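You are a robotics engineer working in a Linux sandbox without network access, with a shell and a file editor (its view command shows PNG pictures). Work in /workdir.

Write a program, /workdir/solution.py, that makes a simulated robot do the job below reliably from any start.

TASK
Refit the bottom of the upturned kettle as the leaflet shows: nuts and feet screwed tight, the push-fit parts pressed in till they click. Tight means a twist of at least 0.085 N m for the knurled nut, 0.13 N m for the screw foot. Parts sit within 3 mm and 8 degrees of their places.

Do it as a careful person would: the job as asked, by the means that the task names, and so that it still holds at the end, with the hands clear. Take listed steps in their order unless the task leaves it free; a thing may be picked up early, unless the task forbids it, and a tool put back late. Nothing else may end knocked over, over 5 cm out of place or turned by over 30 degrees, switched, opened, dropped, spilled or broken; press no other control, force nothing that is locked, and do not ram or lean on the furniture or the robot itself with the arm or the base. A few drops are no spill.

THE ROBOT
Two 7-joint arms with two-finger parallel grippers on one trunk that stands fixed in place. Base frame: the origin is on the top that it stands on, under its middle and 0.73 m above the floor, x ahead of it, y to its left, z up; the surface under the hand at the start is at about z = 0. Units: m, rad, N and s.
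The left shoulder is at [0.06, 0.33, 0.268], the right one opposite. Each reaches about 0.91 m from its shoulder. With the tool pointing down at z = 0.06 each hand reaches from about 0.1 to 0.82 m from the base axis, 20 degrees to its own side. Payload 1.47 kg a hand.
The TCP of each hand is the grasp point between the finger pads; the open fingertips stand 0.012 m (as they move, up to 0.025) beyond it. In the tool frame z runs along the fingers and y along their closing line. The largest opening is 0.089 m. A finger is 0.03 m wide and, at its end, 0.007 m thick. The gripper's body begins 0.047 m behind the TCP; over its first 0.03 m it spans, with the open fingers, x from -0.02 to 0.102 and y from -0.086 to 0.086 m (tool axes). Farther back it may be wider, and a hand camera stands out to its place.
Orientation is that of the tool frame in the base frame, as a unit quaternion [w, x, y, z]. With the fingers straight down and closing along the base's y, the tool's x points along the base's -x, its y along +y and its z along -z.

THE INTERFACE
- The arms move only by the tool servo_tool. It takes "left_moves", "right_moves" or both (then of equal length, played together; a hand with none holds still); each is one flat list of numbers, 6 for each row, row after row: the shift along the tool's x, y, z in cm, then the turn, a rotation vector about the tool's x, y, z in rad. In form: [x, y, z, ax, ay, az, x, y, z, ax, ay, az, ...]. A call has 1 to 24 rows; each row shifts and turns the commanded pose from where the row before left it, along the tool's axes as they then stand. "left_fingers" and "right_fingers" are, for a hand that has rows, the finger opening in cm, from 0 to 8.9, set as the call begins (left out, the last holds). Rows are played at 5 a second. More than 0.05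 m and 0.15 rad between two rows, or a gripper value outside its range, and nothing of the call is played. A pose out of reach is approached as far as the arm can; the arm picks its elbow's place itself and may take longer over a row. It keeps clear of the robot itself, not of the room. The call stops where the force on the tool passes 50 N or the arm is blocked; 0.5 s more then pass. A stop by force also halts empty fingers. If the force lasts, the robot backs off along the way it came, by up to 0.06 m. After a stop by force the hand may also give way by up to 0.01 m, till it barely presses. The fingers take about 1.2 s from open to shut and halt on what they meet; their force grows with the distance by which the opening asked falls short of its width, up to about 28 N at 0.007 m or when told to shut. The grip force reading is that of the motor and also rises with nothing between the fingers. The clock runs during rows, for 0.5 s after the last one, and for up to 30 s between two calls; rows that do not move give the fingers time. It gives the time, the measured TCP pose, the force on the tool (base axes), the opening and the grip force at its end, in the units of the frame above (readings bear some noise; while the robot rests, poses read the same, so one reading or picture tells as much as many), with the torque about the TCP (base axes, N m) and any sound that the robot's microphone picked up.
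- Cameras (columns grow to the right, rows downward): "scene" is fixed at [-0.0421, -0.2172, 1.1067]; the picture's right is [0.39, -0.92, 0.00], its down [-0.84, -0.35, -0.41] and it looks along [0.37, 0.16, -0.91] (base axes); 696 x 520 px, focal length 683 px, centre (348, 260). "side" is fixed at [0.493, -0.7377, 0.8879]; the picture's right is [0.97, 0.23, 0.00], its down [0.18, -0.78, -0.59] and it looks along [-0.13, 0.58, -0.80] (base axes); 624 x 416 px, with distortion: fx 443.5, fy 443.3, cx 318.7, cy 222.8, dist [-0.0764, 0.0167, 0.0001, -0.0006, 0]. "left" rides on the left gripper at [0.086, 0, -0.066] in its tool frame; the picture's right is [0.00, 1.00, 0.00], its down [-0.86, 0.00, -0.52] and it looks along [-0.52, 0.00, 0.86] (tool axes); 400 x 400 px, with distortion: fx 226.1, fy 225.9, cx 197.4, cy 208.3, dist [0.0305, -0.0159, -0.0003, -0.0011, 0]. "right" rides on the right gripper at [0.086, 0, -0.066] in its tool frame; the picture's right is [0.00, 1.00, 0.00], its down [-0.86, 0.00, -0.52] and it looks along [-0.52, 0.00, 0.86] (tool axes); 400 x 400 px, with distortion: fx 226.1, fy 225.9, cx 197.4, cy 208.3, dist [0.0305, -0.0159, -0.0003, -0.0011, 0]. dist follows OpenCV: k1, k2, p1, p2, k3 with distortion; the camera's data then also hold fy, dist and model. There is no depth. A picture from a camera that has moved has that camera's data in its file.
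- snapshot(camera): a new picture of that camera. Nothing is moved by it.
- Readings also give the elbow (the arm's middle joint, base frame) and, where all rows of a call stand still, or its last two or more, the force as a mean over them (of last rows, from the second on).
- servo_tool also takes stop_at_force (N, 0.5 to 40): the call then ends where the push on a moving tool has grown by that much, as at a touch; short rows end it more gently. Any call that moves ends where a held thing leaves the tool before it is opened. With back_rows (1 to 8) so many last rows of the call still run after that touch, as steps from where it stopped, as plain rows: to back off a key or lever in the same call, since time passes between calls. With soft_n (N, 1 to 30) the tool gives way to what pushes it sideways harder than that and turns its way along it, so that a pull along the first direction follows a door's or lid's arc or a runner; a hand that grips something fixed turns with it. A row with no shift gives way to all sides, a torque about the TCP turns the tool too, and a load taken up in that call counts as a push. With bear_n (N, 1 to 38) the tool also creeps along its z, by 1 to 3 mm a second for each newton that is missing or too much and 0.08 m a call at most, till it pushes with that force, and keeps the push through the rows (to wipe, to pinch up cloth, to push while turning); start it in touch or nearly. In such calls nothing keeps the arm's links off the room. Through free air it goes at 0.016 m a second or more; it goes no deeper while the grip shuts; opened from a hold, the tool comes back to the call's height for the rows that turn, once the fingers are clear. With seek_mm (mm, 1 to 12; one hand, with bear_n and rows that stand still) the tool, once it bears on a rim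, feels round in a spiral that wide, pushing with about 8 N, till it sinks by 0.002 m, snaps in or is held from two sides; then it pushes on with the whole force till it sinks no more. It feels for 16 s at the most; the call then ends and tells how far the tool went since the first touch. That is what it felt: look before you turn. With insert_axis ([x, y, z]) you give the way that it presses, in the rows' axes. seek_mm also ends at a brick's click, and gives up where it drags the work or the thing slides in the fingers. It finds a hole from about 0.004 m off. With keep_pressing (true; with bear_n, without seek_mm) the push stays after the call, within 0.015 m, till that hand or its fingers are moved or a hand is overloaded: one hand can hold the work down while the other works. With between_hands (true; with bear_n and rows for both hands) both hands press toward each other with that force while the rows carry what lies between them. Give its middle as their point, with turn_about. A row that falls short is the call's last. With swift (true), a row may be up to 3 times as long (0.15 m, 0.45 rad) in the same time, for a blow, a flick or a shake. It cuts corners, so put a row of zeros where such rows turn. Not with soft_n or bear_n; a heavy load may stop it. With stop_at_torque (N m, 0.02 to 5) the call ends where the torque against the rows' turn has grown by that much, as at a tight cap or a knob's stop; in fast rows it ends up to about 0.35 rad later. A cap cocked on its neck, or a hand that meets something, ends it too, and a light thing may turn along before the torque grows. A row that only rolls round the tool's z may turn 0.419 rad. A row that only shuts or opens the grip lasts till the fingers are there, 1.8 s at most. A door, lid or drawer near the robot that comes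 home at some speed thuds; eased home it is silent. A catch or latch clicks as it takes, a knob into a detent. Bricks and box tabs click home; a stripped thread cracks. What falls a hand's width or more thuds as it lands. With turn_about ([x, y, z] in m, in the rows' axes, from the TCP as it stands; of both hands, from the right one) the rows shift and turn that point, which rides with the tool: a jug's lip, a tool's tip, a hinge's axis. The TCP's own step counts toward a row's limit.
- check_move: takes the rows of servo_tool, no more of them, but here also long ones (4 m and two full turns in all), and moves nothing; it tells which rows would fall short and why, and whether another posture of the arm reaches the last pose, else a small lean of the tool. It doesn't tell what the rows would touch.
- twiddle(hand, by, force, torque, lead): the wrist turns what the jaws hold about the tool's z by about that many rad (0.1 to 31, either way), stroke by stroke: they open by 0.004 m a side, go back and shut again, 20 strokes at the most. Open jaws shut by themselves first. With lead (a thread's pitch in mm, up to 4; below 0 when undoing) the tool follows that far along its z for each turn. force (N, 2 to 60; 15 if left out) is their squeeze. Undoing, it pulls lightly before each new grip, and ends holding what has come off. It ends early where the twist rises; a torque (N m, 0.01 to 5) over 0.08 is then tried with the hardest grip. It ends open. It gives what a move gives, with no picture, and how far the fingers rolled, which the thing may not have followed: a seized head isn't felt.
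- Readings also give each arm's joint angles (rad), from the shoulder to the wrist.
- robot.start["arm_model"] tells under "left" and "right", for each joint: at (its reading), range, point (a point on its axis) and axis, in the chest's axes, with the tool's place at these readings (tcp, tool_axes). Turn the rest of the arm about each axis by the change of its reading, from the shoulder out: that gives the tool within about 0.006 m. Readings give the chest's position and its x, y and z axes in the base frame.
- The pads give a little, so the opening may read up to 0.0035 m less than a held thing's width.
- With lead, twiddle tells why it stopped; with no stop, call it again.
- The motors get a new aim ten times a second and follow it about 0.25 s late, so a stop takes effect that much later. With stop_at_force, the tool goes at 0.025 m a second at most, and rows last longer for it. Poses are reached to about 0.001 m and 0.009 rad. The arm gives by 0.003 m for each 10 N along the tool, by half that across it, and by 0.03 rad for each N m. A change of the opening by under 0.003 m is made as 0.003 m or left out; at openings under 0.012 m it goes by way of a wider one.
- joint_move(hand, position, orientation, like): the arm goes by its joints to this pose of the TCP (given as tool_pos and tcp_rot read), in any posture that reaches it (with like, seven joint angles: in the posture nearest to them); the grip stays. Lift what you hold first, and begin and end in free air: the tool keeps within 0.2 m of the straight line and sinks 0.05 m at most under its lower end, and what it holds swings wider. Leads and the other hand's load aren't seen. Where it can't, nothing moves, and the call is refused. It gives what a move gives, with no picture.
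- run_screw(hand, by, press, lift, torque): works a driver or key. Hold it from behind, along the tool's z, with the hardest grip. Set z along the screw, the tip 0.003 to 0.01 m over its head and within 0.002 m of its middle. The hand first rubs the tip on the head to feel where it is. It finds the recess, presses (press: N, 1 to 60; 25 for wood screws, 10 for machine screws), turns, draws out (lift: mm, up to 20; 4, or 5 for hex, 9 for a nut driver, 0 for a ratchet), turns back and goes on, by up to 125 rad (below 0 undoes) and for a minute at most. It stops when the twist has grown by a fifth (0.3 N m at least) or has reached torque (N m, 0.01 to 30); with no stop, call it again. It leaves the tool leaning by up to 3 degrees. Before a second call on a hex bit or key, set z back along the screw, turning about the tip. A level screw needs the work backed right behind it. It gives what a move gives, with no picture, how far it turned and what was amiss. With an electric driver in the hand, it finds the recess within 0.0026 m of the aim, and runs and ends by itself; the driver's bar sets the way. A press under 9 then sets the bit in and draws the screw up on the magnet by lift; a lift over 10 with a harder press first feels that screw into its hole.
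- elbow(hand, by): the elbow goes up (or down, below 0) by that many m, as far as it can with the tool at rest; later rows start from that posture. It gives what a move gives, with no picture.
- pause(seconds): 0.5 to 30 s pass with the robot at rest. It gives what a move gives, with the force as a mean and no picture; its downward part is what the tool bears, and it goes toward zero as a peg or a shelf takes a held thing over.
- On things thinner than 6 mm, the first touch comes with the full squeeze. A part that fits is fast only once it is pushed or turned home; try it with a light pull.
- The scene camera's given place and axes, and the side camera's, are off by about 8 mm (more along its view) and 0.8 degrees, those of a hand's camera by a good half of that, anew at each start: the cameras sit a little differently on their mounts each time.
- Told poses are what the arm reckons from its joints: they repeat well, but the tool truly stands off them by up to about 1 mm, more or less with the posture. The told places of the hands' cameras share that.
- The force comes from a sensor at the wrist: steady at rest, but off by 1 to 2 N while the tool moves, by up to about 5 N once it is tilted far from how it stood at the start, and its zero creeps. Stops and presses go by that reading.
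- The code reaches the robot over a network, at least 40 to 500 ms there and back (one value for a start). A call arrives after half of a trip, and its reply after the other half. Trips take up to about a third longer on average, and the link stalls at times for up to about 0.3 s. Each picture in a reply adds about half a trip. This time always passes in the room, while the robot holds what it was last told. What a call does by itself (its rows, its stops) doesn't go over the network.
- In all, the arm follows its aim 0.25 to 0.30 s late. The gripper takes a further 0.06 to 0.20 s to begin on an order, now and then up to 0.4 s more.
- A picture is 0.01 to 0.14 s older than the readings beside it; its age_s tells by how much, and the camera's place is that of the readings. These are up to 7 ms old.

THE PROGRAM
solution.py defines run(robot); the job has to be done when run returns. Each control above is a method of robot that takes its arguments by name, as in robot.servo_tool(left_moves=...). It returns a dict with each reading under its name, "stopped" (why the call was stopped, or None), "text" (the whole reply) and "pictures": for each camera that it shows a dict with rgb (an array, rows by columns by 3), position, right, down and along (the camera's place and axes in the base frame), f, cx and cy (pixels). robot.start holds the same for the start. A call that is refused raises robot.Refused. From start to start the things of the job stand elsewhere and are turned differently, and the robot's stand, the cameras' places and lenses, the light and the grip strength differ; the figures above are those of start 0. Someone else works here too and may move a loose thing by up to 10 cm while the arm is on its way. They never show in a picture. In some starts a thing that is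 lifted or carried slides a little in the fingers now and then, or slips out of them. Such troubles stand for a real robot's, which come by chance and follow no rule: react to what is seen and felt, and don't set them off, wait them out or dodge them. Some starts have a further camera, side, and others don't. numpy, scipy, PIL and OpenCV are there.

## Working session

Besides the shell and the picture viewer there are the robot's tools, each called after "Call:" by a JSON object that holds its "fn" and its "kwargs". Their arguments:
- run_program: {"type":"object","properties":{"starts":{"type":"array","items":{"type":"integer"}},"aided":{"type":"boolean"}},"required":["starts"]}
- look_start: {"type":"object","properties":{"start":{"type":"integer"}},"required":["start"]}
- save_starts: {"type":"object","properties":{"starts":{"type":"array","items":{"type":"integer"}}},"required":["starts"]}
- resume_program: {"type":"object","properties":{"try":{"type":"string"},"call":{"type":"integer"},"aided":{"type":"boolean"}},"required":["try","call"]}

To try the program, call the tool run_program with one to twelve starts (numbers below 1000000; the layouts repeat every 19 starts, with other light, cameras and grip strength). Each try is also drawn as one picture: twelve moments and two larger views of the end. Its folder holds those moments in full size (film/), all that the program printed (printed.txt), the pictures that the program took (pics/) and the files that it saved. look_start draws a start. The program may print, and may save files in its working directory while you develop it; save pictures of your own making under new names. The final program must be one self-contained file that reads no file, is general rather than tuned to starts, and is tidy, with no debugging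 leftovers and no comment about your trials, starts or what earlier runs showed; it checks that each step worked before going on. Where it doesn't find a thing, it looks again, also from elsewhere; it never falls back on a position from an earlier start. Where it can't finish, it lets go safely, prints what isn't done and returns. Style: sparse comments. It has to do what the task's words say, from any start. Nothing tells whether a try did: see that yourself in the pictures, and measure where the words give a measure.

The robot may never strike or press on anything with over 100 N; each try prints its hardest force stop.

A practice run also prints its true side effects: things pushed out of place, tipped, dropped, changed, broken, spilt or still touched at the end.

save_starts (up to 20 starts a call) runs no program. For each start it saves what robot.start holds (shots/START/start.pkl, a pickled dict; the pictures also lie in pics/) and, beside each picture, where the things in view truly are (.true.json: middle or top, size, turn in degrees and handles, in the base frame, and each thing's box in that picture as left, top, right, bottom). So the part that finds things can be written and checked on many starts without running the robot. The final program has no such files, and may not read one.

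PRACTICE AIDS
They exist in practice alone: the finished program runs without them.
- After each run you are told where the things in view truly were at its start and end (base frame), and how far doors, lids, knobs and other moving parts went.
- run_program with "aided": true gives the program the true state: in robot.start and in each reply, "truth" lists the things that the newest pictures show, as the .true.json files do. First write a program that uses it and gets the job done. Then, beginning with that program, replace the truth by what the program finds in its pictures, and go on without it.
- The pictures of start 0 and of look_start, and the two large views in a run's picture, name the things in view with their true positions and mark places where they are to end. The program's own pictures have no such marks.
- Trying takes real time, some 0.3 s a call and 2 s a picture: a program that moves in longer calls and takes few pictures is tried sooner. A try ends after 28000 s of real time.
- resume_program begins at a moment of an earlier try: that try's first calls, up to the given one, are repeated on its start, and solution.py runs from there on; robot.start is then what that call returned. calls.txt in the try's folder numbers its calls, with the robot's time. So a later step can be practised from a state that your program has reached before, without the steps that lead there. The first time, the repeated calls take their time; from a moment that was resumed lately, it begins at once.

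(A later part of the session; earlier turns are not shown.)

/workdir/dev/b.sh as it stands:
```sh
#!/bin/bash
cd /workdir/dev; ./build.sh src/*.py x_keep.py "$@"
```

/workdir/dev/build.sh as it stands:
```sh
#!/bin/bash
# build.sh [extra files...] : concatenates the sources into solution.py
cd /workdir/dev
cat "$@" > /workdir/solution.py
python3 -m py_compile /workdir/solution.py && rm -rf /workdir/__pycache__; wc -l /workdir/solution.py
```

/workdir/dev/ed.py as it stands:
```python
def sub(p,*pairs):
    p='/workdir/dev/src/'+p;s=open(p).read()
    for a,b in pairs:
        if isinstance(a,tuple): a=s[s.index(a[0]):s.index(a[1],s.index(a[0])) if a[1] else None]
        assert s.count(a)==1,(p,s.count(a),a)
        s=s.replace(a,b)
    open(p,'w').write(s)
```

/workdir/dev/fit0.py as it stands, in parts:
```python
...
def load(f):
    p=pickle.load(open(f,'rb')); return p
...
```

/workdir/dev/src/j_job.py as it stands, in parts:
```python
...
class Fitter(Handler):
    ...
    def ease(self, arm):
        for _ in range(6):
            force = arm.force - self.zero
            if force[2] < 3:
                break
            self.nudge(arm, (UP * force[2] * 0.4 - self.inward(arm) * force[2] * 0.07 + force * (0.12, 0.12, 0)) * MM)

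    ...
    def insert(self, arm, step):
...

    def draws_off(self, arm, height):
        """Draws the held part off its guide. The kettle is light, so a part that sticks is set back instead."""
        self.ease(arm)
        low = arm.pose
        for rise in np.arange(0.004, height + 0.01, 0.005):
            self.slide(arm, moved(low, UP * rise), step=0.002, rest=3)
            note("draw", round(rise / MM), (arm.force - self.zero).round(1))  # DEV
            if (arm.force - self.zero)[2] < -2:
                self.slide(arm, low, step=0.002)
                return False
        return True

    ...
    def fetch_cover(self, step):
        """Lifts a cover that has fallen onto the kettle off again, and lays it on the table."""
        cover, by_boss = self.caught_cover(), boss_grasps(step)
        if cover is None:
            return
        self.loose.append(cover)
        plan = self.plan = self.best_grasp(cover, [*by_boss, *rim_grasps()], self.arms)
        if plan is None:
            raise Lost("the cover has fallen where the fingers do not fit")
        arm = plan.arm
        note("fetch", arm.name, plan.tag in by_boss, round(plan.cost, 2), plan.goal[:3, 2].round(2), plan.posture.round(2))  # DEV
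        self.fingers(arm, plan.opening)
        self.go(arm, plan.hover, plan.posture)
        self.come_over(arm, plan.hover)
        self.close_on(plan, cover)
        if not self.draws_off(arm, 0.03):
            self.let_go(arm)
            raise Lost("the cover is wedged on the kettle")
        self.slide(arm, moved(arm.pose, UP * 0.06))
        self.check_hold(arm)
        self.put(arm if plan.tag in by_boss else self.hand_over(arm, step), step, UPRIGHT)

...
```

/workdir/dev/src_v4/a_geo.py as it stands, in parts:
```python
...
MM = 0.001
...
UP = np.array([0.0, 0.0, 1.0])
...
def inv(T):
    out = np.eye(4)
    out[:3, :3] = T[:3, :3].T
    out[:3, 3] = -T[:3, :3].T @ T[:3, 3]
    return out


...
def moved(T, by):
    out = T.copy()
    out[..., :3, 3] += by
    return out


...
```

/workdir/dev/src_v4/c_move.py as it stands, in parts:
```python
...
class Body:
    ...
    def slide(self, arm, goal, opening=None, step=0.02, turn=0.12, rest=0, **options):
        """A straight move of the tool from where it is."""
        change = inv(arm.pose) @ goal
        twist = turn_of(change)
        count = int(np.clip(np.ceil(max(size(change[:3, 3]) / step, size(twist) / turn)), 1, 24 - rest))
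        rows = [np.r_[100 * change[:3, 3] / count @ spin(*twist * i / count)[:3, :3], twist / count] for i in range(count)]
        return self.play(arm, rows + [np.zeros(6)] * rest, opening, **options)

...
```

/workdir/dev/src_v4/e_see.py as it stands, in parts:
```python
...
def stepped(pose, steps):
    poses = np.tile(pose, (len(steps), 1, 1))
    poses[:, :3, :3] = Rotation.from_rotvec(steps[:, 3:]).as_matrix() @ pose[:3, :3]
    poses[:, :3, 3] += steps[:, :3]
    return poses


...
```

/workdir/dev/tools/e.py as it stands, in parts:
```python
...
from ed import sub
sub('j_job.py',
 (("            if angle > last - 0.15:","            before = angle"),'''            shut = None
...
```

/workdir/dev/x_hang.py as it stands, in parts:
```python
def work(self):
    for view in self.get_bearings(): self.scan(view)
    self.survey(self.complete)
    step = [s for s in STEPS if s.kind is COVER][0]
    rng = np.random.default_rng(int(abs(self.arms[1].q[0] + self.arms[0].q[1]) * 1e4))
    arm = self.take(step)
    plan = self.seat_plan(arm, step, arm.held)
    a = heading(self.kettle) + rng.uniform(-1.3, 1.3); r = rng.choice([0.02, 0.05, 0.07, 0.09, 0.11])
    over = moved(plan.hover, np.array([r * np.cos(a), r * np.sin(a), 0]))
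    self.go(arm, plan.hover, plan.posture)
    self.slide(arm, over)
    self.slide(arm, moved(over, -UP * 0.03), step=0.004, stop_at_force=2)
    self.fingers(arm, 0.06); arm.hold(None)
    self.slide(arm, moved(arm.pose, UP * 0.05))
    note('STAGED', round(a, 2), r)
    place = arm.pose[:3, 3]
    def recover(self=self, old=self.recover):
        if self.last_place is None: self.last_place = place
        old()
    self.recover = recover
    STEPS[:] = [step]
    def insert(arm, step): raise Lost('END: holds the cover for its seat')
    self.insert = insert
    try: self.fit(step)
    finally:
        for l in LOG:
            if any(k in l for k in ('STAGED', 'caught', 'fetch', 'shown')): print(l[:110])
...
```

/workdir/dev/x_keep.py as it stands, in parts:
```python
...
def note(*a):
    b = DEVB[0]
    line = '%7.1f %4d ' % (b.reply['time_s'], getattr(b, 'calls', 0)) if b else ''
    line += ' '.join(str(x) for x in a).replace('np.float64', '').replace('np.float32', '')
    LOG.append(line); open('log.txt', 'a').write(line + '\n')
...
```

```bash
cd /workdir && grep -n "def stepped" -A12 dev/src/*.py; grep -n "def best_grasp" -A48 dev/src/i_grasp.py; cat dev/x_keep.py | head -70; sed -n 5,30p dev/src/d_parts.py
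```

```text
dev/src/e_see.py:236:def stepped(pose, steps):
dev/src/e_see.py-237-    poses = np.tile(pose, (len(steps), 1, 1))
dev/src/e_see.py-238-    poses[:, :3, :3] = Rotation.from_rotvec(steps[:, 3:]).as_matrix() @ pose[:3, :3]
dev/src/e_see.py-239-    poses[:, :3, 3] += steps[:, :3]
dev/src/e_see.py-240-    return poses
dev/src/e_see.py-241-
dev/src/e_see.py-242-
dev/src/e_see.py-243-def search(views, body, pose, steps, others=(), every=1):
dev/src/e_see.py-244-    """The best of the poses that lie these steps away."""
dev/src/e_see.py-245-    poses = stepped(pose, steps)
dev/src/e_see.py-246-    scores = sum(edge_scores(view, poses, *(a[::every] for a in shown_edges(view, body, pose, others))) for view in views)
dev/src/e_see.py-247-    return poses[scores.argmax()]
dev/src/e_see.py-248-
166:    def best_grasp(self, thing, grasps, arms):
167-        best = None
168-        grasps = sorted(grasps, key=lambda grasp: grasp.cost)
169-        for margin, extra in (0.012, 0), (0.007, 2.5):
170-            for first in range(0, len(grasps), 48):
171-                for width in {round(grasp.width, 4) for grasp in grasps[first:first + 48]}:
172-                    some = [grasp for grasp in grasps[first:first + 48] if round(grasp.width, 4) == width]
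173-                    if best is None or some[0].cost + extra < best.cost + self.stay - 0.5:
174-                        costs = [grasp.cost + extra for grasp in some]
175-                        plans = self.plans(arms, [thing.pose @ grasp.pose for grasp in some], min(width + margin, 0.0885), costs, some)
176-                        if thing.kind is COVER:  # one that leans is drawn away from its prop
177-                            plans = [plan for plan in plans if plan.way @ plan.goal[:3, 2] < -0.97]
178-                        best = self.cheapest(plans + [best])
179-        return best
180-
181-    def seating_grasps(self, arm, step):
182-        """The grasps with which an arm can bring the step's part to its seat."""
183-        if self.seating.get(arm, (None,))[0] is not step:
184-            grasps, onward, load, arm.load = list(fitting_grasps(step)), {}, arm.load, arm.load[:0]
185-            for grasp in grasps:
186-                key = round((heading(grasp.pose) + 1e-3) % step.kind.period, 2) if step.kind.period else 0
187-                if key not in onward:
188-                    onward[key] = min(self.seat_plans([arm], step, grasp), key=lambda plan: plan.cost, default=None)
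189-                grasp.onward = onward[key]
190-                grasp.cost = grasp.onward.cost if grasp.onward else np.inf
191-            self.seating[arm], arm.load = (step, [grasp for grasp in grasps if grasp.onward]), load
192-        return self.seating[arm][1]
193-
194-    def plan_grasp(self, thing, step):
195-        """The grasp that takes a part to its seat or, failing that, one that brings it nearer to being so taken."""
196-        if thing.kind is COVER and thing.pose[2, 2] < 0.9999:
197-            return self.best_grasp(thing, wall_grasps() if thing.open_above else boss_grasps(step), self.arms)
198-        plan = None
199-        if not thing.propped:
200-            righting = [] if thing.upright else list(moving_grasps(thing, True))
201-            choices = [self.seating_grasps(arm, step) if thing.upright else righting for arm in self.arms]
202-            plan = self.cheapest([self.best_grasp(thing, grasps, [arm]) for arm, grasps in zip(self.arms, choices)])
203-        excess = plan.cost - min(grasp.cost for grasps in choices for grasp in grasps) if plan else np.inf
204-        if excess > 2.5 + 3 * thing.shifts:
205-            shift = self.best_grasp(thing, moving_grasps(thing, False), self.arms)
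206-            if shift and shift.cost + 0.5 < excess:
207-                return shift
208-        return plan or self.best_grasp(thing, moving_grasps(thing, False, True), self.arms)
209-
210-    def free_spots(self, arms, kind):
211-        """Bare places on the table with room for the hand, the best first."""
212-        radius = size(kind.extent[:2]) / 2
213-        tall = self.room + [(self.kettle, KETTLE_HULL)] + [(at(*arm.base), shape(disc(150, 0, 300))) for arm in self.arms]
214-        column = self.cells[:, None] + UP * np.array([[0.01], [0.15]])


import pickle, time, zlib
T0 = time.time(); DEVB = [None]; LOG = []
def note(*a):
    b = DEVB[0]
    line = '%7.1f %4d ' % (b.reply['time_s'], getattr(b, 'calls', 0)) if b else ''
    line += ' '.join(str(x) for x in a).replace('np.float64', '').replace('np.float32', '')
    LOG.append(line); open('log.txt', 'a').write(line + '\n')
def watch(b): DEVB[0] = b; pickle.dump(b.robot.start['arm_model'], open('model.pkl', 'wb'))
def called(b, control, a):
    b.calls = getattr(b, 'calls', 0) + 1
    r = b.reply; h = a.get('hand') or ('left' if 'left_moves' in a else 'right' if 'right_moves' in a else getattr(b, 'lasthand', 'left')); b.lasthand = h
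    arm = b.arms[h == 'right']
    open('calls_dev.txt', 'a').write('%7.1f %4d %s %s p %s w %.1f g %.1f F %s M %s %s | %s | %s\n' % (r['time_s'], b.calls, control[:5], h[0], (arm.pose[:3, 3] * 1000).round(1), r[h + '_gripper_width'] * 1000, r[h + '_gripper_force'], arm.force, arm.torque,
        {k: (len(v) // 6 if k.endswith('moves') else round(v, 2)) for k, v in a.items() if k not in ('hand', 'position', 'orientation', 'like')}, r['stopped'], r.get('heard')))
    if r.get('heard') and 'snap' not in str(r['heard']): note('HEARD', r['heard'])
    if r['stopped'] and ('stop_at_force' not in a and 'stop_at_torque' not in a or 'its limit' in r['stopped']): note('STOPPED', r['stopped'], arm.q.round(3).tolist(), np.round(a.get('like', 0), 3).tolist())
def keep(b, arm, reply, tag=''):
    b.n = getattr(b, 'n', 0) + 1; b.calls = getattr(b, 'calls', 0) + 1
    d = dict(reply['pictures'][arm.name]); d['state'] = {k: v for k, v in b.reply.items() if k not in ('pictures', 'text', 'truth')}
    d['truth'] = reply.get('truth'); d['hand'] = arm.name; d['lens'] = arm.lens
    d['scene'] = dict(kettle=b.kettle, leaflet=b.leaflet, walls=b.walls, room=b.room, lens={a.name: a.lens for a in b.arms}, fitted=len(b.fitted), parking=[a.parking for a in b.arms],
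                      loose=[(t.kind.name, t.pose, t.trust) for t in b.loose], bare=b.bare, held=arm.held and (arm.held.kind.name, arm.held.pose, arm.held.width))
    pickle.dump(d, open('v%03d.pkl' % b.n, 'wb'))
    note('[v%03d %s real %.0f cpu %.0f]' % (b.n, arm.name, time.time() - T0, time.process_time()))
def report(b):
    print('sim %.0f real %.0f cpu %.0f' % (b.reply['time_s'], time.time() - T0, time.process_time()), 'seeks', sum('SEEK' in l for l in LOG))
    for l in [l for l in LOG if 'HEARD' in l or 'passed its limit' in l][:4]: print(l[:90])
def ring_of_posts(d, z0, z1, cut=0):
    return [disc(d, z0, z1, 61 * np.cos(a), 61 * np.sin(a), cut) for a in np.radians([60, 180, 300])]


KETTLE_TOP = 0.1547
LEAFLET_LEAN = spin(y=29 * DEG)
LEAFLET = shape(slab(0.6, 430, 0, 305))

# The kettle's frame lies in the middle of its plate, x towards the handle.
KETTLE = shape(
    disc(143.5, -12, -1.7), disc(132, -1.7, 0),
    slab(15.4, 11.6, 0, 5, -30, 15, 3), slab(11, 7, 0, 5.1, -30, 15, 1, cut=1),
    slab(15.4, 11.6, 0, 5, -30, -15, 3), slab(11, 7, 0, 5.1, -30, -15, 1, cut=1),
    slab(21.2, 15.6, 0, 6, 56, 0, 3), slab(17.5, 11.2, 0, 6.1, 56, 0, 1, cut=1),
    disc(13.5, 0, 6, 31, 21), disc(9.2, 0, 6.1, 31, 21, cut=1), disc(21.8, 0, 2.8), disc(18.5, 0, 2.9, cut=1),
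    disc(5.2, 0, 12.7, 31, -21), disc(4, 0, 23.5, 0, 35), disc(4, 0, 23.5, 0, -35),
    *ring_of_posts(10, 0, 31.5), *ring_of_posts(4.8, 31.5, 43.2))
KETTLE_BULK = shape(disc(144, -155, -12), slab(48, 24, -140, 0, x=88),
                    slab(204, 168, -155, -143, x=17), slab(45, 70, -155, -75, x=95))
KETTLE_HULL = np.vstack([KETTLE_BULK, shape(disc(147, -12, 45), slab(36, 24, 0, 30, x=84))])
UPRIGHT, FLIPPED, ON_FACE, ON_BACK, ON_END = np.eye(4), spin(x=np.pi), spin(x=np.pi / 2), spin(x=-np.pi / 2), spin(y=np.pi / 2)
ROUND = np.arange(24) * 15 * DEG


class Kind:
    """A sort of part.
```

```bash
cd /workdir && sed -n 1,140p dev/src/h_scene.py
```

```text
# ---------------------------------------------------------------- knowing the workplace

EYE_AXIS = np.array([-0.5176, 0.0, 0.8556])
ALIKE = {VENT: SPACER, FOOT: SPACER, PADDLE: RED_LINK}
LOW_THINGS = (at(), shape(slab(4000, 4000, -100, 34)))


def eye_pose(target, distance, yaw, tilt):
    """The tool pose from which the hand's camera looks at a target; at a tilt of 31 degrees it looks straight down."""
    T = at(*target, yaw) @ spin(y=tilt) @ DOWN
    return moved(T, -T[:3, :3] @ (EYE_AXIS * distance + CAMERA))


def family(thing):
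    return ALIKE.get(thing.kind, thing.kind)


def confusable(one, other):
    """Whether two sightings are of the same thing."""
    small, large = sorted([one, other], key=lambda thing: max(thing.kind.extent))
    if family(one) is family(other):
        return size((one.middle - other.middle)[:2]) < 0.008 + 0.3 * max(large.kind.extent)
    return family(small).paint in large.kind.paints and clearance([large.solid], small.middle[None, None], 0.0)[0] < 0.004


class Scene(Body):
    """What is known of the room, the kettle and the parts, and the looking that keeps it up to date."""

    def __init__(self, robot):
        super().__init__(robot)
        self.kettle = None
        self.leaflet = None
        self.sought = None
        self.refuted = []
        self.upset = set()
        self.walls = []
        self.loose = []
        self.fitted = []
        x, y = np.mgrid[0:0.8:0.02, -0.56:0.57:0.02]
        self.cells = np.c_[x.ravel(), y.ravel(), 0 * x.ravel()]
        self.seen = np.zeros(len(self.cells), bool)
        self.bare = np.zeros(len(self.cells), bool)

    def solids(self):
        return [(self.kettle, KETTLE_HULL), LOW_THINGS] + [thing.solid for thing in self.known(COVER)]

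    def known(self, kind):
        return sorted([thing for thing in self.loose if thing.kind is kind], key=lambda thing: -thing.trust)

    def assembly(self):
        """The kettle's top with the parts fitted so far, as one shape."""
        kinds = [step.kind for step in self.fitted]
        covered = COVER in kinds
        shown = self.fitted[kinds.index(SWITCH_ARM):] if covered else self.fitted
        bodies = [step.kind.body + np.r_[step.seat[:2, 3], 0, 0, 0, step.seat[2, 3], step.seat[2, 3], 0] for step in shown[::-1]]
        return np.vstack(bodies + [KETTLE[[0, -3, -2, -1]] if covered else KETTLE])

    def arm_solids(self):
        out = []
        for arm in self.arms:
            centres = arm.link_centres(arm.chain(arm.q[None]))[0] / MM
            out.append((at(), shape(*[disc(2 * r, max(z - r, 0), z + r, x, y) for (x, y, z), r in zip(centres, LINKS[:, 4])], disc(140, 0, 14, *arm.base[:2] / MM))))
        return out

    def view(self, arm, picture):
        view = View(picture, arm.lens, hand_solids(arm))
        view.arm, view.tool = arm, arm.pose
        view.robot = self.arm_solids() + [(self.other(arm).pose, shape(slab(150, 180, -160, 25, 35)))]
        view.held = [(arm.pose @ arm.held.pose, arm.held.kind.body)] if arm.held else []
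        arm.last_view = view
        return view

    def look(self, arm):
        self.call("pause", seconds=0.5)
        reply = self.robot.snapshot(camera=arm.name)
        keep(self, arm, reply)  # DEV
        return self.view(arm, reply["pictures"][arm.name])

    def go(self, arm, goal, posture=None):
        self.park(self.other(arm))
        self.travel(arm, goal, posture)

    def map_room(self, views, margin):
        masks = [~view.shadow(view.screens + view.robot + [(self.kettle, KETTLE_BULK)], int(4 + margin / MM)) for view in views]
        self.leaflet = spot_leaflet(views[:4], masks[:4])
        face = self.leaflet @ LEAFLET_LEAN
        self.walls = spot_walls(views, [mask & ~view.shadow([(face, LEAFLET)], 6) for view, mask in zip(views, masks)], self.leaflet)
        extra = margin / MM
        self.room = CAMERA_STAND + [
            (face, shape(slab(60, 436 + 2 * extra, 0, 308 + extra, 27 - extra))), (self.leaflet, shape(slab(140, 436, 0, 130, 140))),
            *[(wall, shape(slab(1000, 4000, 0, 2000, 485 - extra))) for wall in self.walls]]
        self.plan_parking()

    def get_bearings(self):
        """Finds the kettle and the room from where the hands stand, then learns where the cameras sit."""
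        views = [self.view(arm, self.robot.start["pictures"][arm.name]) for arm in self.arms]
        for arm in self.arms:
            q = np.r_[arm.q[:6], wrap(arm.q[6] + 80 * DEG)]
            q[6] = np.clip(q[6], arm.low[6] + 0.1, arm.high[6] - 0.1)
            self.swing(arm, q, arm.pose @ inv(arm.tool(arm.q[None])[0]) @ arm.tool(q[None])[0])
            views.append(self.look(arm))
        fits = []
        for view in views[1], views[0], views[3], views[2]:
            fits.append(spot_kettle(view))
            if fits[-1][1] > 0.6:
                break
        pose, agree = max(fits, key=lambda fit: fit[1])
        if agree < 0.3:
            raise Trouble("the kettle is not to be seen")
        self.kettle = at(*pose[:2, 3], KETTLE_TOP, heading(pose))
        self.map_room(views, 0.018)
        for arm in self.arms:
            views += self.calibrate(arm)
        for view in views:
            view.pose = view.told @ view.arm.lens
        self.map_room(views, 0.0)
        return views

    def calibrate(self, arm):
        views, fits, yaws = [], [], []
        for distance, tilt in [(0.19, 0), (0.19, 31), (0.19, 0), (0.24, 15), (0.2, 20), (0.2, 0), (0.21, 31), (0.22, 10)]:
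            goals = [eye_pose(self.kettle[:3, 3], distance, yaw, tilt * DEG) for yaw in ROUND[::2]]
            Q, costs = self.postures(arm, goals)
            for yaw in yaws:
                costs += 2 * np.maximum(np.cos(ROUND[::2] - yaw) + 0.3, 0) ** 2
            costs[self.gaps(arm, Q)[1] < 0.018] = np.inf
            best = costs.argmin()
            if not np.isfinite(costs[best]):
                continue
            self.go(arm, goals[best], Q[best])
            view = self.look(arm)
            fit, agree = match_kettle(view, self.kettle, 0.028)
            note("CAL", arm.name, round(ROUND[::2][best] / DEG), (fit[:3, 3] / MM).round(1), round(heading(fit) / DEG, 1), round(agree, 2))  # DEV
            if agree > 0.45:
                views.append(view)
                fits.append(fit)
                yaws.append(ROUND[::2][best])
            if len(views) >= 4:
```

```bash
cd /workdir && python3 - <<'E'
import sys; sys.path.insert(0,'dev')
from ed import sub
sub('j_job.py',
('''    def draws_off(self, arm, height):
        """Draws the held part off its guide. The kettle is light, so a part that sticks is set back instead."""
        self.ease(arm)
        low = arm.pose
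        for rise in np.arange(0.004, height + 0.01, 0.005):
            self.slide(arm, moved(low, UP * rise), step=0.002, rest=3)
            note("draw", round(rise / MM), (arm.force - self.zero).round(1))  # DEV
''','''    def draws_off(self, arm, height, axis=UP):
        """Draws the held part off its guide; one whose axis leans swings outward as it rises.
        The kettle is light, so a part that sticks is set back instead."""
        self.ease(arm)
        low, way = arm.pose, np.r_[0.3 * axis[:2], 1, 10 * np.cross(axis, UP)]
        for pose in stepped(low, np.outer(np.arange(0.004, height + 0.01, 0.005), way)):
            self.slide(arm, pose, step=0.002, rest=3)
            note("draw", round((pose - low)[2, 3] / MM), (arm.force - self.zero).round(1))  # DEV
'''),
('if not self.draws_off(arm, 0.03):','if not self.draws_off(arm, 0.03, cover.pose[:3, 2]):'))
E
python3 - <<'E'
import pickle,glob,numpy as np
seen={}
for d in sorted(glob.glob('/workdir/runs/0[5-8]*_start*')):
    s=int(d.split('start')[1])%19
    f=sorted(glob.glob(d+'/v0*.pkl'))
    if len(f)<14 or s in seen: continue
    try: sc=pickle.load(open(f[13],'rb'))['scene']
    except Exception as e: continue
    L=sc['leaflet'];k=sc['kettle'][:3,3].copy();k[2]=0.11
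    p=np.linalg.inv(L)@np.r_[k,1]
    seen[s]=round(-(p[0]-p[2]*np.tan(np.radians(29))),3), round(p[1],2)
print(seen)
E
```

```text
{6: (np.float64(0.233), np.float64(-0.32)), 13: (np.float64(0.232), np.float64(-0.3)), 0: (np.float64(0.242), np.float64(-0.3)), 1: (np.float64(0.226), np.float64(-0.28)), 2: (np.float64(0.2), np.float64(-0.35)), 3: (np.float64(0.236), np.float64(-0.31)), 4: (np.float64(0.241), np.float64(-0.29)), 5: (np.float64(0.215), np.float64(-0.34)), 7: (np.float64(0.234), np.float64(-0.31)), 8: (np.float64(0.228), np.float64(-0.31)), 9: (np.float64(0.208), np.float64(-0.34)), 10: (np.float64(0.237), np.float64(-0.32)), 11: (np.float64(0.223), np.float64(-0.31)), 12: (np.float64(0.219), np.float64(-0.33)), 14: (np.float64(0.231), np.float64(-0.28)), 15: (np.float64(0.239), np.float64(-0.3)), 16: (np.float64(0.203), np.float64(-0.36)), 17: (np.float64(0.232), np.float64(-0.24)), 18: (np.float64(0.232), np.float64(-0.31))}
```

```bash
cd /workdir && sed -i 's/a = heading(self.kettle) + rng.uniform(-1.3, 1.3); r = rng.choice(\[0.02, 0.05, 0.07, 0.09, 0.11\])/a = heading(self.kettle) + rng.choice([60, 180, 300]) * DEG + rng.uniform(-0.25, 0.25); r = rng.choice([0.10, 0.11, 0.12])/' dev/x_hang.py && grep -n "rng.choice" dev/x_hang.py && dev/b.sh x_hang.py && python3 -m py_compile solution.py
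```

```text
8:    a = heading(self.kettle) + rng.choice([60, 180, 300]) * DEG + rng.uniform(-0.25, 0.25); r = rng.choice([0.10, 0.11, 0.12])
2683 /workdir/solution.py
```

Call:
{"fn": "run_program", "kwargs": {"starts": [215,217,219,221,225,226,227,228], "aided": true}}

```text
start 215: the program ran to its end; ended at 486 s after 222 calls; force stops 0; side effects: none; picture: runs/086_start215/film.png
truly, at the start (base frame, m): thermal cut-out middle [0.192, 0.22, 0.007], turned -143.0 degrees; kettle control middle [0.528, 0.249, 0.015], turned 102.0 degrees; ceramic spacer middle [0.272, -0.109, 0.007], turned 6.0 degrees; ceramic spacer middle [0.51, 0.11, 0.007], turned 155.0 degrees; steam pipe middle [0.448, 0.221, 0.013], turned 33.0 degrees; coupler seal middle [0.347, -0.137, 0.006], turned 173.0 degrees; bottom cover middle [0.472, -0.375, 0.022], turned -154.0 degrees; knurled nut middle [0.472, 0.134, 0.006], turned -18.0 degrees; knurled nut middle [0.283, 0.174, 0.006], turned 18.0 degrees; red link middle [0.503, 0.348, 0.006], turned -15.0 degrees; blue link middle [0.321, -0.047, 0.006], turned -103.0 degrees; pilot light middle [0.213, 0.058, 0.006], turned 21.0 degrees; switch arm middle [0.576, 0.15, 0.005], turned -82.0 degrees; switch paddle middle [0.22, -0.197, 0.006], turned -80.0 degrees; screw foot middle [0.261, -0.265, 0.007], turned 20.0 degrees; screw foot middle [0.296, -0.165, 0.007], turned 150.0 degrees
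truly, at the end (base frame, m): thermal cut-out middle [0.192, 0.22, 0.007], turned -143.0 degrees; kettle control middle [0.528, 0.249, 0.015], turned 102.0 degrees; ceramic spacer middle [0.272, -0.109, 0.007], turned 6.0 degrees; ceramic spacer middle [0.51, 0.11, 0.007], turned 155.0 degrees; steam pipe middle [0.448, 0.221, 0.013], turned 33.0 degrees; coupler seal middle [0.347, -0.137, 0.006], turned 173.0 degrees; bottom cover middle [0.52, -0.401, 0.022], turned 0.0 degrees; knurled nut middle [0.481, 0.133, 0.006], turned -23.0 degrees; knurled nut middle [0.283, 0.174, 0.006], turned 18.0 degrees; red link middle [0.503, 0.348, 0.006], turned -15.0 degrees; blue link middle [0.321, -0.047, 0.006], turned -103.0 degrees; pilot light middle [0.213, 0.058, 0.006], turned 21.0 degrees; switch arm middle [0.576, 0.15, 0.005], turned -82.0 degrees; switch paddle middle [0.22, -0.197, 0.006], turned -80.0 degrees; screw foot middle [0.261, -0.265, 0.007], turned 20.0 degrees; screw foot middle [0.296, -0.165, 0.007], turned 150.0 degrees
Setback: the fingers did not close on the bottom cover
  228.8  114 STAGED 1.53 0.11
  350.9  151 shown [-0.7  1.2 -0.1] [ 0.4 -0.6 -0. ] 0.67
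Stopped: END: holds the cover for its seat
Tightened to (N m): nothing
Not done: bottom cover
sim 486 real 856 cpu 210 seeks 0

start 217: the program ran to its end; ended at 322 s after 151 calls; force stops 0; side effects: none; picture: runs/086_start217/film.png
truly, at the start (base frame, m): thermal cut-out middle [0.518, -0.183, 0.007], turned 144.0 degrees; kettle control middle [0.319, 0.27, 0.015], turned 55.0 degrees; ceramic spacer middle [0.373, -0.191, 0.007], turned 94.0 degrees; ceramic spacer middle [0.444, 0.04, 0.007], turned 47.0 degrees; steam pipe middle [0.407, 0.391, 0.013], turned -137.0 degrees; coupler seal middle [0.056, 0.06, 0.006], turned 138.0 degrees; bottom cover middle [0.293, -0.339, 0.022], turned -34.0 degrees; knurled nut middle [0.46, -0.07, 0.006], turned -93.0 degrees; knurled nut middle [0.506, 0.038, 0.006], turned -86.0 degrees; red link middle [0.496, -0.123, 0.006], turned 31.0 degrees; blue link middle [0.147, -0.046, 0.006], turned -71.0 degrees; pilot light middle [0.618, 0.126, 0.006], turned -45.0 degrees; switch arm middle [0.296, 0.167, 0.005], turned 81.0 degrees; switch paddle middle [0.505, 0.228, 0.006], turned 117.0 degrees; screw foot middle [0.17, -0.081, 0.007], turned -163.0 degrees; screw foot middle [0.047, -0.146, 0.007], turned -54.0 degrees
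truly, at the end (base frame, m): thermal cut-out middle [0.518, -0.183, 0.007], turned 144.0 degrees; kettle control middle [0.319, 0.27, 0.015], turned 55.0 degrees; ceramic spacer middle [0.373, -0.191, 0.007], turned 94.0 degrees; ceramic spacer middle [0.444, 0.04, 0.007], turned 47.0 degrees; steam pipe middle [0.407, 0.391, 0.013], turned -137.0 degrees; coupler seal middle [0.056, 0.06, 0.006], turned 138.0 degrees; bottom cover middle [0.3, -0.34, 0.022], turned -30.0 degrees; knurled nut middle [0.46, -0.07, 0.006], turned -93.0 degrees; knurled nut middle [0.506, 0.038, 0.006], turned -86.0 degrees; red link middle [0.496, -0.123, 0.006], turned 31.0 degrees; blue link middle [0.147, -0.046, 0.006], turned -71.0 degrees; pilot light middle [0.618, 0.126, 0.006], turned -45.0 degrees; switch arm middle [0.296, 0.167, 0.005], turned 81.0 degrees; switch paddle middle [0.505, 0.228, 0.006], turned 117.0 degrees; screw foot middle [0.17, -0.081, 0.007], turned -163.0 degrees; screw foot middle [0.047, -0.146, 0.007], turned -54.0 degrees
  130.0   60 STAGED 3.04 0.12
  145.6   72 caught 0.65 [271.5  -1.9 130. ] [-0.91  0.4   0.12] 0.62
  145.6   72 fetch left False 3.53 [ 0.14  0.56 -0.82] [ 1.61  0.4  -0.4   1.55 -0.19  1.73 -0.81]
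  228.8  100 shown [ 0.1  0.4 -0.2] [ 0.3 -0.1  0. ] 0.81
Stopped: END: holds the cover for its seat
Tightened to (N m): nothing
Not done: bottom cover
sim 321 real 701 cpu 146 seeks 0

start 219: the program ran to its end; ended at 347 s after 175 calls; force stops 0; side effects: none; picture: runs/086_start219/film.png
truly, at the start (base frame, m): thermal cut-out middle [0.407, 0.191, 0.007], turned 53.0 degrees; kettle control middle [0.459, 0.259, 0.015], turned 9.0 degrees; ceramic spacer middle [0.435, 0.353, 0.007], turned -60.0 degrees; ceramic spacer middle [0.383, 0.296, 0.007], turned 120.0 degrees; steam pipe middle [0.27, 0.197, 0.013], turned -86.0 degrees; coupler seal middle [0.612, -0.025, 0.006], turned -147.0 degrees; bottom cover middle [0.413, -0.368, 0.022], turned -109.0 degrees; knurled nut middle [0.545, 0.319, 0.006], turned 152.0 degrees; knurled nut middle [0.517, 0.257, 0.006], turned 81.0 degrees; red link middle [0.502, 0.152, 0.006], turned 67.0 degrees; blue link middle [0.4, 0.401, 0.006], turned 2.0 degrees; pilot light middle [0.451, 0.141, 0.006], turned 140.0 degrees; switch arm middle [0.216, -0.027, 0.005], turned -12.0 degrees; switch paddle middle [0.171, 0.085, 0.006], turned 45.0 degrees; screw foot middle [0.415, -0.183, 0.007], turned 147.0 degrees; screw foot middle [0.64, 0.026, 0.007], turned -134.0 degrees
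truly, at the end (base frame, m): thermal cut-out middle [0.407, 0.191, 0.007], turned 53.0 degrees; kettle control middle [0.459, 0.259, 0.015], turned 9.0 degrees; ceramic spacer middle [0.435, 0.353, 0.007], turned -60.0 degrees; ceramic spacer middle [0.383, 0.296, 0.007], turned 120.0 degrees; steam pipe middle [0.27, 0.197, 0.013], turned -86.0 degrees; coupler seal middle [0.612, -0.025, 0.006], turned -147.0 degrees; bottom cover middle [0.339, -0.32, 0.022], turned -121.0 degrees; knurled nut middle [0.545, 0.319, 0.006], turned 152.0 degrees; knurled nut middle [0.517, 0.257, 0.006], turned 81.0 degrees; red link middle [0.502, 0.152, 0.006], turned 67.0 degrees; blue link middle [0.4, 0.401, 0.006], turned 2.0 degrees; pilot light middle [0.451, 0.141, 0.006], turned 140.0 degrees; switch arm middle [0.102, -0.01, 0.005], turned -5.0 degrees; switch paddle middle [0.074, 0.158, 0.006], turned 20.0 degrees; screw foot middle [0.415, -0.183, 0.007], turned 147.0 degrees; screw foot middle [0.64, 0.026, 0.007], turned -134.0 degrees
  134.0   68 STAGED 3.92 0.1
  150.7   81 caught 0.7 [439.4  35.7  43.5] [-0.05  0.06 -1.  ] 0.24
  273.6  129 shown [-0.1  0.2 -1.1] [0.5 1.  0. ] 0.76
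Stopped: END: holds the cover for its seat
Tightened to (N m): nothing
Not done: bottom cover
sim 347 real 759 cpu 176 seeks 0

start 221: the program ran to its end; ended at 223 s after 103 calls; force stops 0; side effects: kb cover is still touched; picture: runs/086_start221/film.png
truly, at the start (base frame, m): thermal cut-out middle [0.315, -0.139, 0.007], turned -117.0 degrees; kettle control middle [0.508, 0.16, 0.015], turned 108.0 degrees; ceramic spacer middle [0.334, -0.197, 0.007], turned -112.0 degrees; ceramic spacer middle [0.655, -0.045, 0.007], turned -161.0 degrees; steam pipe middle [0.527, 0.226, 0.013], turned 148.0 degrees; coupler seal middle [0.506, -0.307, 0.006], turned -95.0 degrees; bottom cover middle [0.631, -0.155, 0.022], turned -92.0 degrees; knurled nut middle [0.474, 0.041, 0.006], turned -73.0 degrees; knurled nut middle [0.211, -0.055, 0.006], turned -60.0 degrees; red link middle [0.172, -0.184, 0.006], turned -133.0 degrees; blue link middle [0.273, 0.054, 0.006], turned -58.0 degrees; pilot light middle [0.384, 0.053, 0.006], turned -69.0 degrees; switch arm middle [0.435, 0.275, 0.005], turned -57.0 degrees; switch paddle middle [0.296, -0.233, 0.006], turned 171.0 degrees; screw foot middle [0.252, -0.316, 0.007], turned 10.0 degrees; screw foot middle [0.285, -0.03, 0.007], turned -112.0 degrees
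truly, at the end (base frame, m): thermal cut-out middle [0.315, -0.139, 0.007], turned -117.0 degrees; kettle control middle [0.508, 0.16, 0.015], turned 108.0 degrees; ceramic spacer middle [0.334, -0.197, 0.007], turned -112.0 degrees; ceramic spacer middle [0.655, -0.045, 0.007], turned -161.0 degrees; steam pipe middle [0.527, 0.226, 0.013], turned 148.0 degrees; coupler seal middle [0.506, -0.307, 0.006], turned -95.0 degrees; bottom cover middle [0.336, -0.108, 0.334], turned 25.0 degrees; knurled nut middle [0.211, -0.055, 0.006], turned -60.0 degrees; red link middle [0.172, -0.184, 0.006], turned -133.0 degrees; blue link middle [0.273, 0.054, 0.006], turned -58.0 degrees; pilot light middle [0.384, 0.053, 0.006], turned -69.0 degrees; switch arm middle [0.446, 0.307, 0.005], turned -39.0 degrees; switch paddle middle [0.296, -0.233, 0.006], turned 171.0 degrees; screw foot middle [0.252, -0.316, 0.007], turned 10.0 degrees; screw foot middle [0.285, -0.03, 0.007], turned -112.0 degrees; screw foot middle [0.22, -0.208, 0.007], turned 147.0 degrees
Setback: no place to set the bottom cover down
Setback: no place to set the bottom cover down
Setback: no place to set the bottom cover down
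Setback: no place to set the bottom cover down
Setback: no place to set the bottom cover down
Setback: no place to set the bottom cover down
  108.8   56 STAGED 1.53 0.12
  208.8   92 shown [-0.  -0.6  0.6] [0.1 0.1 0. ] 0.84
Stopped: no place to set the bottom cover down
While clearing the hands: no place to set the bottom cover down
Tightened to (N m): nothing
Not done: bottom cover
sim 223 real 488 cpu 110 seeks 0
  107.5   55 HEARD thud

start 225: the program ran to its end; ended at 254 s after 129 calls; force stops 0; side effects: kb cover is still touched; picture: runs/086_start225/film.png
truly, at the start (base frame, m): thermal cut-out middle [0.633, -0.035, 0.007], turned -3.0 degrees; kettle control middle [0.51, 0.181, 0.015], turned 2.0 degrees; ceramic spacer middle [0.601, -0.204, 0.007], turned 136.0 degrees; ceramic spacer middle [0.337, 0.384, 0.007], turned 79.0 degrees; steam pipe middle [0.241, 0.124, 0.013], turned -115.0 degrees; coupler seal middle [0.204, -0.326, 0.006], turned -67.0 degrees; bottom cover middle [0.5, -0.36, 0.022], turned 19.0 degrees; knurled nut middle [0.586, 0.009, 0.006], turned 171.0 degrees; knurled nut middle [0.442, 0.187, 0.006], turned -133.0 degrees; red link middle [0.316, -0.137, 0.006], turned -67.0 degrees; blue link middle [0.177, 0.035, 0.006], turned 32.0 degrees; pilot light middle [0.215, -0.072, 0.006], turned 96.0 degrees; switch arm middle [0.524, 0.079, 0.005], turned 49.0 degrees; switch paddle middle [0.294, -0.08, 0.006], turned -143.0 degrees; screw foot middle [0.319, 0.036, 0.007], turned -34.0 degrees; screw foot middle [0.291, -0.039, 0.007], turned 7.0 degrees
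truly, at the end (base frame, m): thermal cut-out middle [0.633, -0.035, 0.007], turned -3.0 degrees; kettle control middle [0.51, 0.181, 0.015], turned 2.0 degrees; ceramic spacer middle [0.601, -0.204, 0.007], turned 136.0 degrees; steam pipe middle [0.241, 0.124, 0.013], turned -115.0 degrees; coupler seal middle [0.204, -0.326, 0.006], turned -67.0 degrees; bottom cover middle [0.444, -0.048, 0.428], turned 173.0 degrees; knurled nut middle [0.586, 0.009, 0.006], turned 171.0 degrees; red link middle [0.316, -0.137, 0.006], turned -67.0 degrees; blue link middle [0.177, 0.035, 0.006], turned 32.0 degrees; pilot light middle [0.215, -0.072, 0.006], turned 96.0 degrees; switch arm middle [0.524, 0.079, 0.005], turned 49.0 degrees; switch paddle middle [0.294, -0.08, 0.006], turned -143.0 degrees; screw foot middle [0.319, 0.036, 0.007], turned -34.0 degrees; screw foot middle [0.291, -0.039, 0.007], turned 7.0 degrees; screw foot middle [0.353, -0.204, 0.007], turned -137.0 degrees; vent cap middle [0.349, -0.299, 0.007], turned 132.0 degrees
Setback: no place to set the bottom cover down
Setback: no place to set the bottom cover down
Setback: no place to set the bottom cover down
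Setback: no place to set the bottom cover down
Setback: no place to set the bottom cover down
Setback: no place to set the bottom cover down
  139.6   72 STAGED 3.68 0.1
  156.2   85 caught 0.8 [393.7 -97.8 128.7] [-0.92 -0.33  0.19] 0.57
  156.2   85 fetch right False 3.57 [-0.29  0.28 -0.92] [ 0.29 -0.02  0.    2.01  0.37  1.37  1.44]
  240.3  118 shown [ 0.8  0.4 -1.8] [ 0.5 -0.1 -0. ] 0.77
Stopped: no place to set the bottom cover down
While clearing the hands: no place to set the bottom cover down
Tightened to (N m): nothing
Not done: bottom cover
sim 254 real 669 cpu 156 seeks 0

start 226: the program ran to its end; ended at 284 s after 126 calls; force stops 0; side effects: kb cover is still touched; picture: runs/086_start226/film.png
truly, at the start (base frame, m): thermal cut-out middle [0.334, 0.282, 0.007], turned 59.0 degrees; kettle control middle [0.48, 0.2, 0.015], turned -73.0 degrees; ceramic spacer middle [0.279, -0.011, 0.007], turned 40.0 degrees; ceramic spacer middle [0.37, 0.075, 0.007], turned -6.0 degrees; steam pipe middle [0.406, 0.111, 0.013], turned -140.0 degrees; coupler seal middle [0.186, 0.031, 0.006], turned -148.0 degrees; bottom cover middle [0.565, -0.362, 0.022], turned -110.0 degrees; knurled nut middle [0.234, 0.14, 0.006], turned -69.0 degrees; knurled nut middle [0.47, 0.04, 0.006], turned 95.0 degrees; red link middle [0.238, -0.055, 0.006], turned -29.0 degrees; blue link middle [0.33, 0.081, 0.011], turned -164.0 degrees; pilot light middle [0.524, -0.032, 0.006], turned 10.0 degrees; switch arm middle [0.241, 0.067, 0.005], turned -83.0 degrees; switch paddle middle [0.172, -0.33, 0.006], turned 84.0 degrees; screw foot middle [0.28, -0.323, 0.007], turned 15.0 degrees; screw foot middle [0.333, -0.378, 0.007], turned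 116.0 degrees
truly, at the end (base frame, m): thermal cut-out middle [0.334, 0.282, 0.007], turned 59.0 degrees; ceramic spacer middle [0.279, -0.011, 0.007], turned 40.0 degrees; ceramic spacer middle [0.37, 0.075, 0.007], turned -6.0 degrees; steam pipe middle [0.408, 0.133, 0.006], turned 179.0 degrees; coupler seal middle [0.186, 0.031, 0.006], turned -148.0 degrees; bottom cover middle [0.34, -0.094, 0.357], turned 16.0 degrees; knurled nut middle [0.234, 0.14, 0.006], turned -69.0 degrees; red link middle [0.238, -0.055, 0.006], turned -29.0 degrees; blue link middle [0.33, 0.081, 0.011], turned -164.0 degrees; pilot light middle [0.524, -0.032, 0.006], turned 10.0 degrees; switch arm middle [0.241, 0.067, 0.005], turned -83.0 degrees; switch paddle middle [0.172, -0.33, 0.006], turned 84.0 degrees; screw foot middle [0.28, -0.323, 0.007], turned 15.0 degrees; screw foot middle [0.333, -0.378, 0.007], turned 116.0 degrees; screw foot middle [0.223, -0.148, 0.007], turned 77.0 degrees; vent cap middle [0.402, -0.319, 0.007], turned -119.0 degrees
Setback: no place to set the bottom cover down
Setback: no place to set the bottom cover down
Setback: no place to set the bottom cover down
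Setback: no place to set the bottom cover down
Setback: no place to set the bottom cover down
Setback: no place to set the bottom cover down
  143.4   78 STAGED 1.67 0.12
  269.6  115 shown [-0.9 -1.8  1. ] [-0.5 -0.5  0. ] 0.79
Stopped: no place to set the bottom cover down
While clearing the hands: no place to set the bottom cover down
Tightened to (N m): nothing
Not done: bottom cover
sim 284 real 700 cpu 177 seeks 0

start 227: the program ran to its end; ended at 267 s after 116 calls; force stops 0; side effects: kb cover is still touched; picture: runs/086_start227/film.png
truly, at the start (base frame, m): thermal cut-out middle [0.406, 0.147, 0.007], turned 57.0 degrees; kettle control middle [0.392, 0.22, 0.015], turned -77.0 degrees; ceramic spacer middle [0.082, -0.04, 0.007], turned -26.0 degrees; ceramic spacer middle [0.446, 0.288, 0.007], turned 104.0 degrees; steam pipe middle [0.474, 0.234, 0.013], turned -63.0 degrees; coupler seal middle [0.148, -0.107, 0.006], turned 155.0 degrees; bottom cover middle [0.462, -0.34, 0.022], turned 4.0 degrees; knurled nut middle [0.203, 0.267, 0.006], turned 80.0 degrees; knurled nut middle [0.398, 0.069, 0.006], turned -70.0 degrees; red link middle [0.312, 0.291, 0.006], turned 41.0 degrees; blue link middle [0.271, 0.401, 0.006], turned -22.0 degrees; pilot light middle [0.22, 0.028, 0.006], turned 120.0 degrees; switch arm middle [0.508, -0.071, 0.005], turned -123.0 degrees; switch paddle middle [0.209, -0.171, 0.006], turned 30.0 degrees; screw foot middle [0.307, -0.416, 0.007], turned 1.0 degrees; screw foot middle [0.247, -0.264, 0.007], turned 55.0 degrees
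truly, at the end (base frame, m): thermal cut-out middle [0.406, 0.147, 0.007], turned 57.0 degrees; kettle control middle [0.405, 0.229, 0.015], turned -79.0 degrees; ceramic spacer middle [0.082, -0.04, 0.007], turned -26.0 degrees; ceramic spacer middle [0.446, 0.288, 0.007], turned 104.0 degrees; steam pipe middle [0.474, 0.234, 0.013], turned -63.0 degrees; coupler seal middle [0.148, -0.107, 0.006], turned 155.0 degrees; bottom cover middle [0.444, 0.075, 0.414], turned -15.0 degrees; knurled nut middle [0.203, 0.267, 0.006], turned 80.0 degrees; knurled nut middle [0.398, 0.069, 0.006], turned -70.0 degrees; red link middle [0.312, 0.291, 0.006], turned 41.0 degrees; blue link middle [0.271, 0.401, 0.006], turned -22.0 degrees; pilot light middle [0.22, 0.028, 0.006], turned 120.0 degrees; switch arm middle [0.508, -0.071, 0.005], turned -123.0 degrees; switch paddle middle [0.209, -0.171, 0.006], turned 30.0 degrees; screw foot middle [0.307, -0.416, 0.007], turned 1.0 degrees; screw foot middle [0.247, -0.264, 0.007], turned 55.0 degrees
Setback: no place to set the bottom cover down
Setback: no place to set the bottom cover down
Setback: no place to set the bottom cover down
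Setback: no place to set the bottom cover down
Setback: no place to set the bottom cover down
Setback: no place to set the bottom cover down
  139.5   71 STAGED 1.5 0.12
  251.8  105 shown [1.1 0.4 1.4] [ 0.7 -0.1 -0. ] 0.73
Stopped: no place to set the bottom cover down
While clearing the hands: no place to set the bottom cover down
Tightened to (N m): nothing
Not done: bottom cover
sim 266 real 595 cpu 140 seeks 0

start 228: the program ran to its end; ended at 325 s after 172 calls; force stops 0; side effects: none; picture: runs/086_start228/film.png
truly, at the start (base frame, m): thermal cut-out middle [0.341, 0.034, 0.007], turned 96.0 degrees; kettle control middle [0.505, 0.136, 0.015], turned -36.0 degrees; ceramic spacer middle [0.23, 0.23, 0.007], turned 144.0 degrees; ceramic spacer middle [0.296, -0.007, 0.007], turned 106.0 degrees; steam pipe middle [0.4, 0.036, 0.013], turned -5.0 degrees; coupler seal middle [0.18, -0.408, 0.006], turned -16.0 degrees; bottom cover middle [0.434, -0.388, 0.022], turned 106.0 degrees; knurled nut middle [0.601, -0.087, 0.006], turned -82.0 degrees; knurled nut middle [0.229, 0.173, 0.006], turned 2.0 degrees; red link middle [0.459, 0.261, 0.006], turned 6.0 degrees; blue link middle [0.329, 0.298, 0.006], turned 57.0 degrees; pilot light middle [0.111, -0.103, 0.006], turned 177.0 degrees; switch arm middle [0.394, 0.155, 0.005], turned -126.0 degrees; switch paddle middle [0.14, 0.134, 0.006], turned 155.0 degrees; screw foot middle [0.442, 0.061, 0.007], turned 136.0 degrees; screw foot middle [0.546, -0.153, 0.007], turned -35.0 degrees
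truly, at the end (base frame, m): thermal cut-out middle [0.341, 0.034, 0.007], turned 96.0 degrees; kettle control middle [0.505, 0.136, 0.015], turned -36.0 degrees; ceramic spacer middle [0.23, 0.23, 0.007], turned 144.0 degrees; ceramic spacer middle [0.296, -0.007, 0.007], turned 106.0 degrees; steam pipe middle [0.4, 0.036, 0.013], turned -5.0 degrees; coupler seal middle [0.18, -0.408, 0.006], turned -16.0 degrees; bottom cover middle [0.44, -0.4, 0.022], turned -180.0 degrees; knurled nut middle [0.601, -0.087, 0.006], turned -82.0 degrees; knurled nut middle [0.229, 0.173, 0.006], turned 2.0 degrees; red link middle [0.459, 0.261, 0.006], turned 6.0 degrees; blue link middle [0.329, 0.298, 0.006], turned 57.0 degrees; pilot light middle [0.111, -0.103, 0.006], turned 177.0 degrees; switch arm middle [0.394, 0.155, 0.005], turned -126.0 degrees; switch paddle middle [0.14, 0.134, 0.006], turned 155.0 degrees; screw foot middle [0.442, 0.061, 0.007], turned 136.0 degrees; screw foot middle [0.546, -0.153, 0.007], turned -35.0 degrees
  146.8   80 STAGED 3.47 0.1
  249.3  120 shown [ 0.9 -0.2 -0.7] [-0.2 -0.5  0. ] 0.65
Stopped: END: holds the cover for its seat
Tightened to (N m): nothing
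Not done: bottom cover
sim 324 real 748 cpu 184 seeks 0
```

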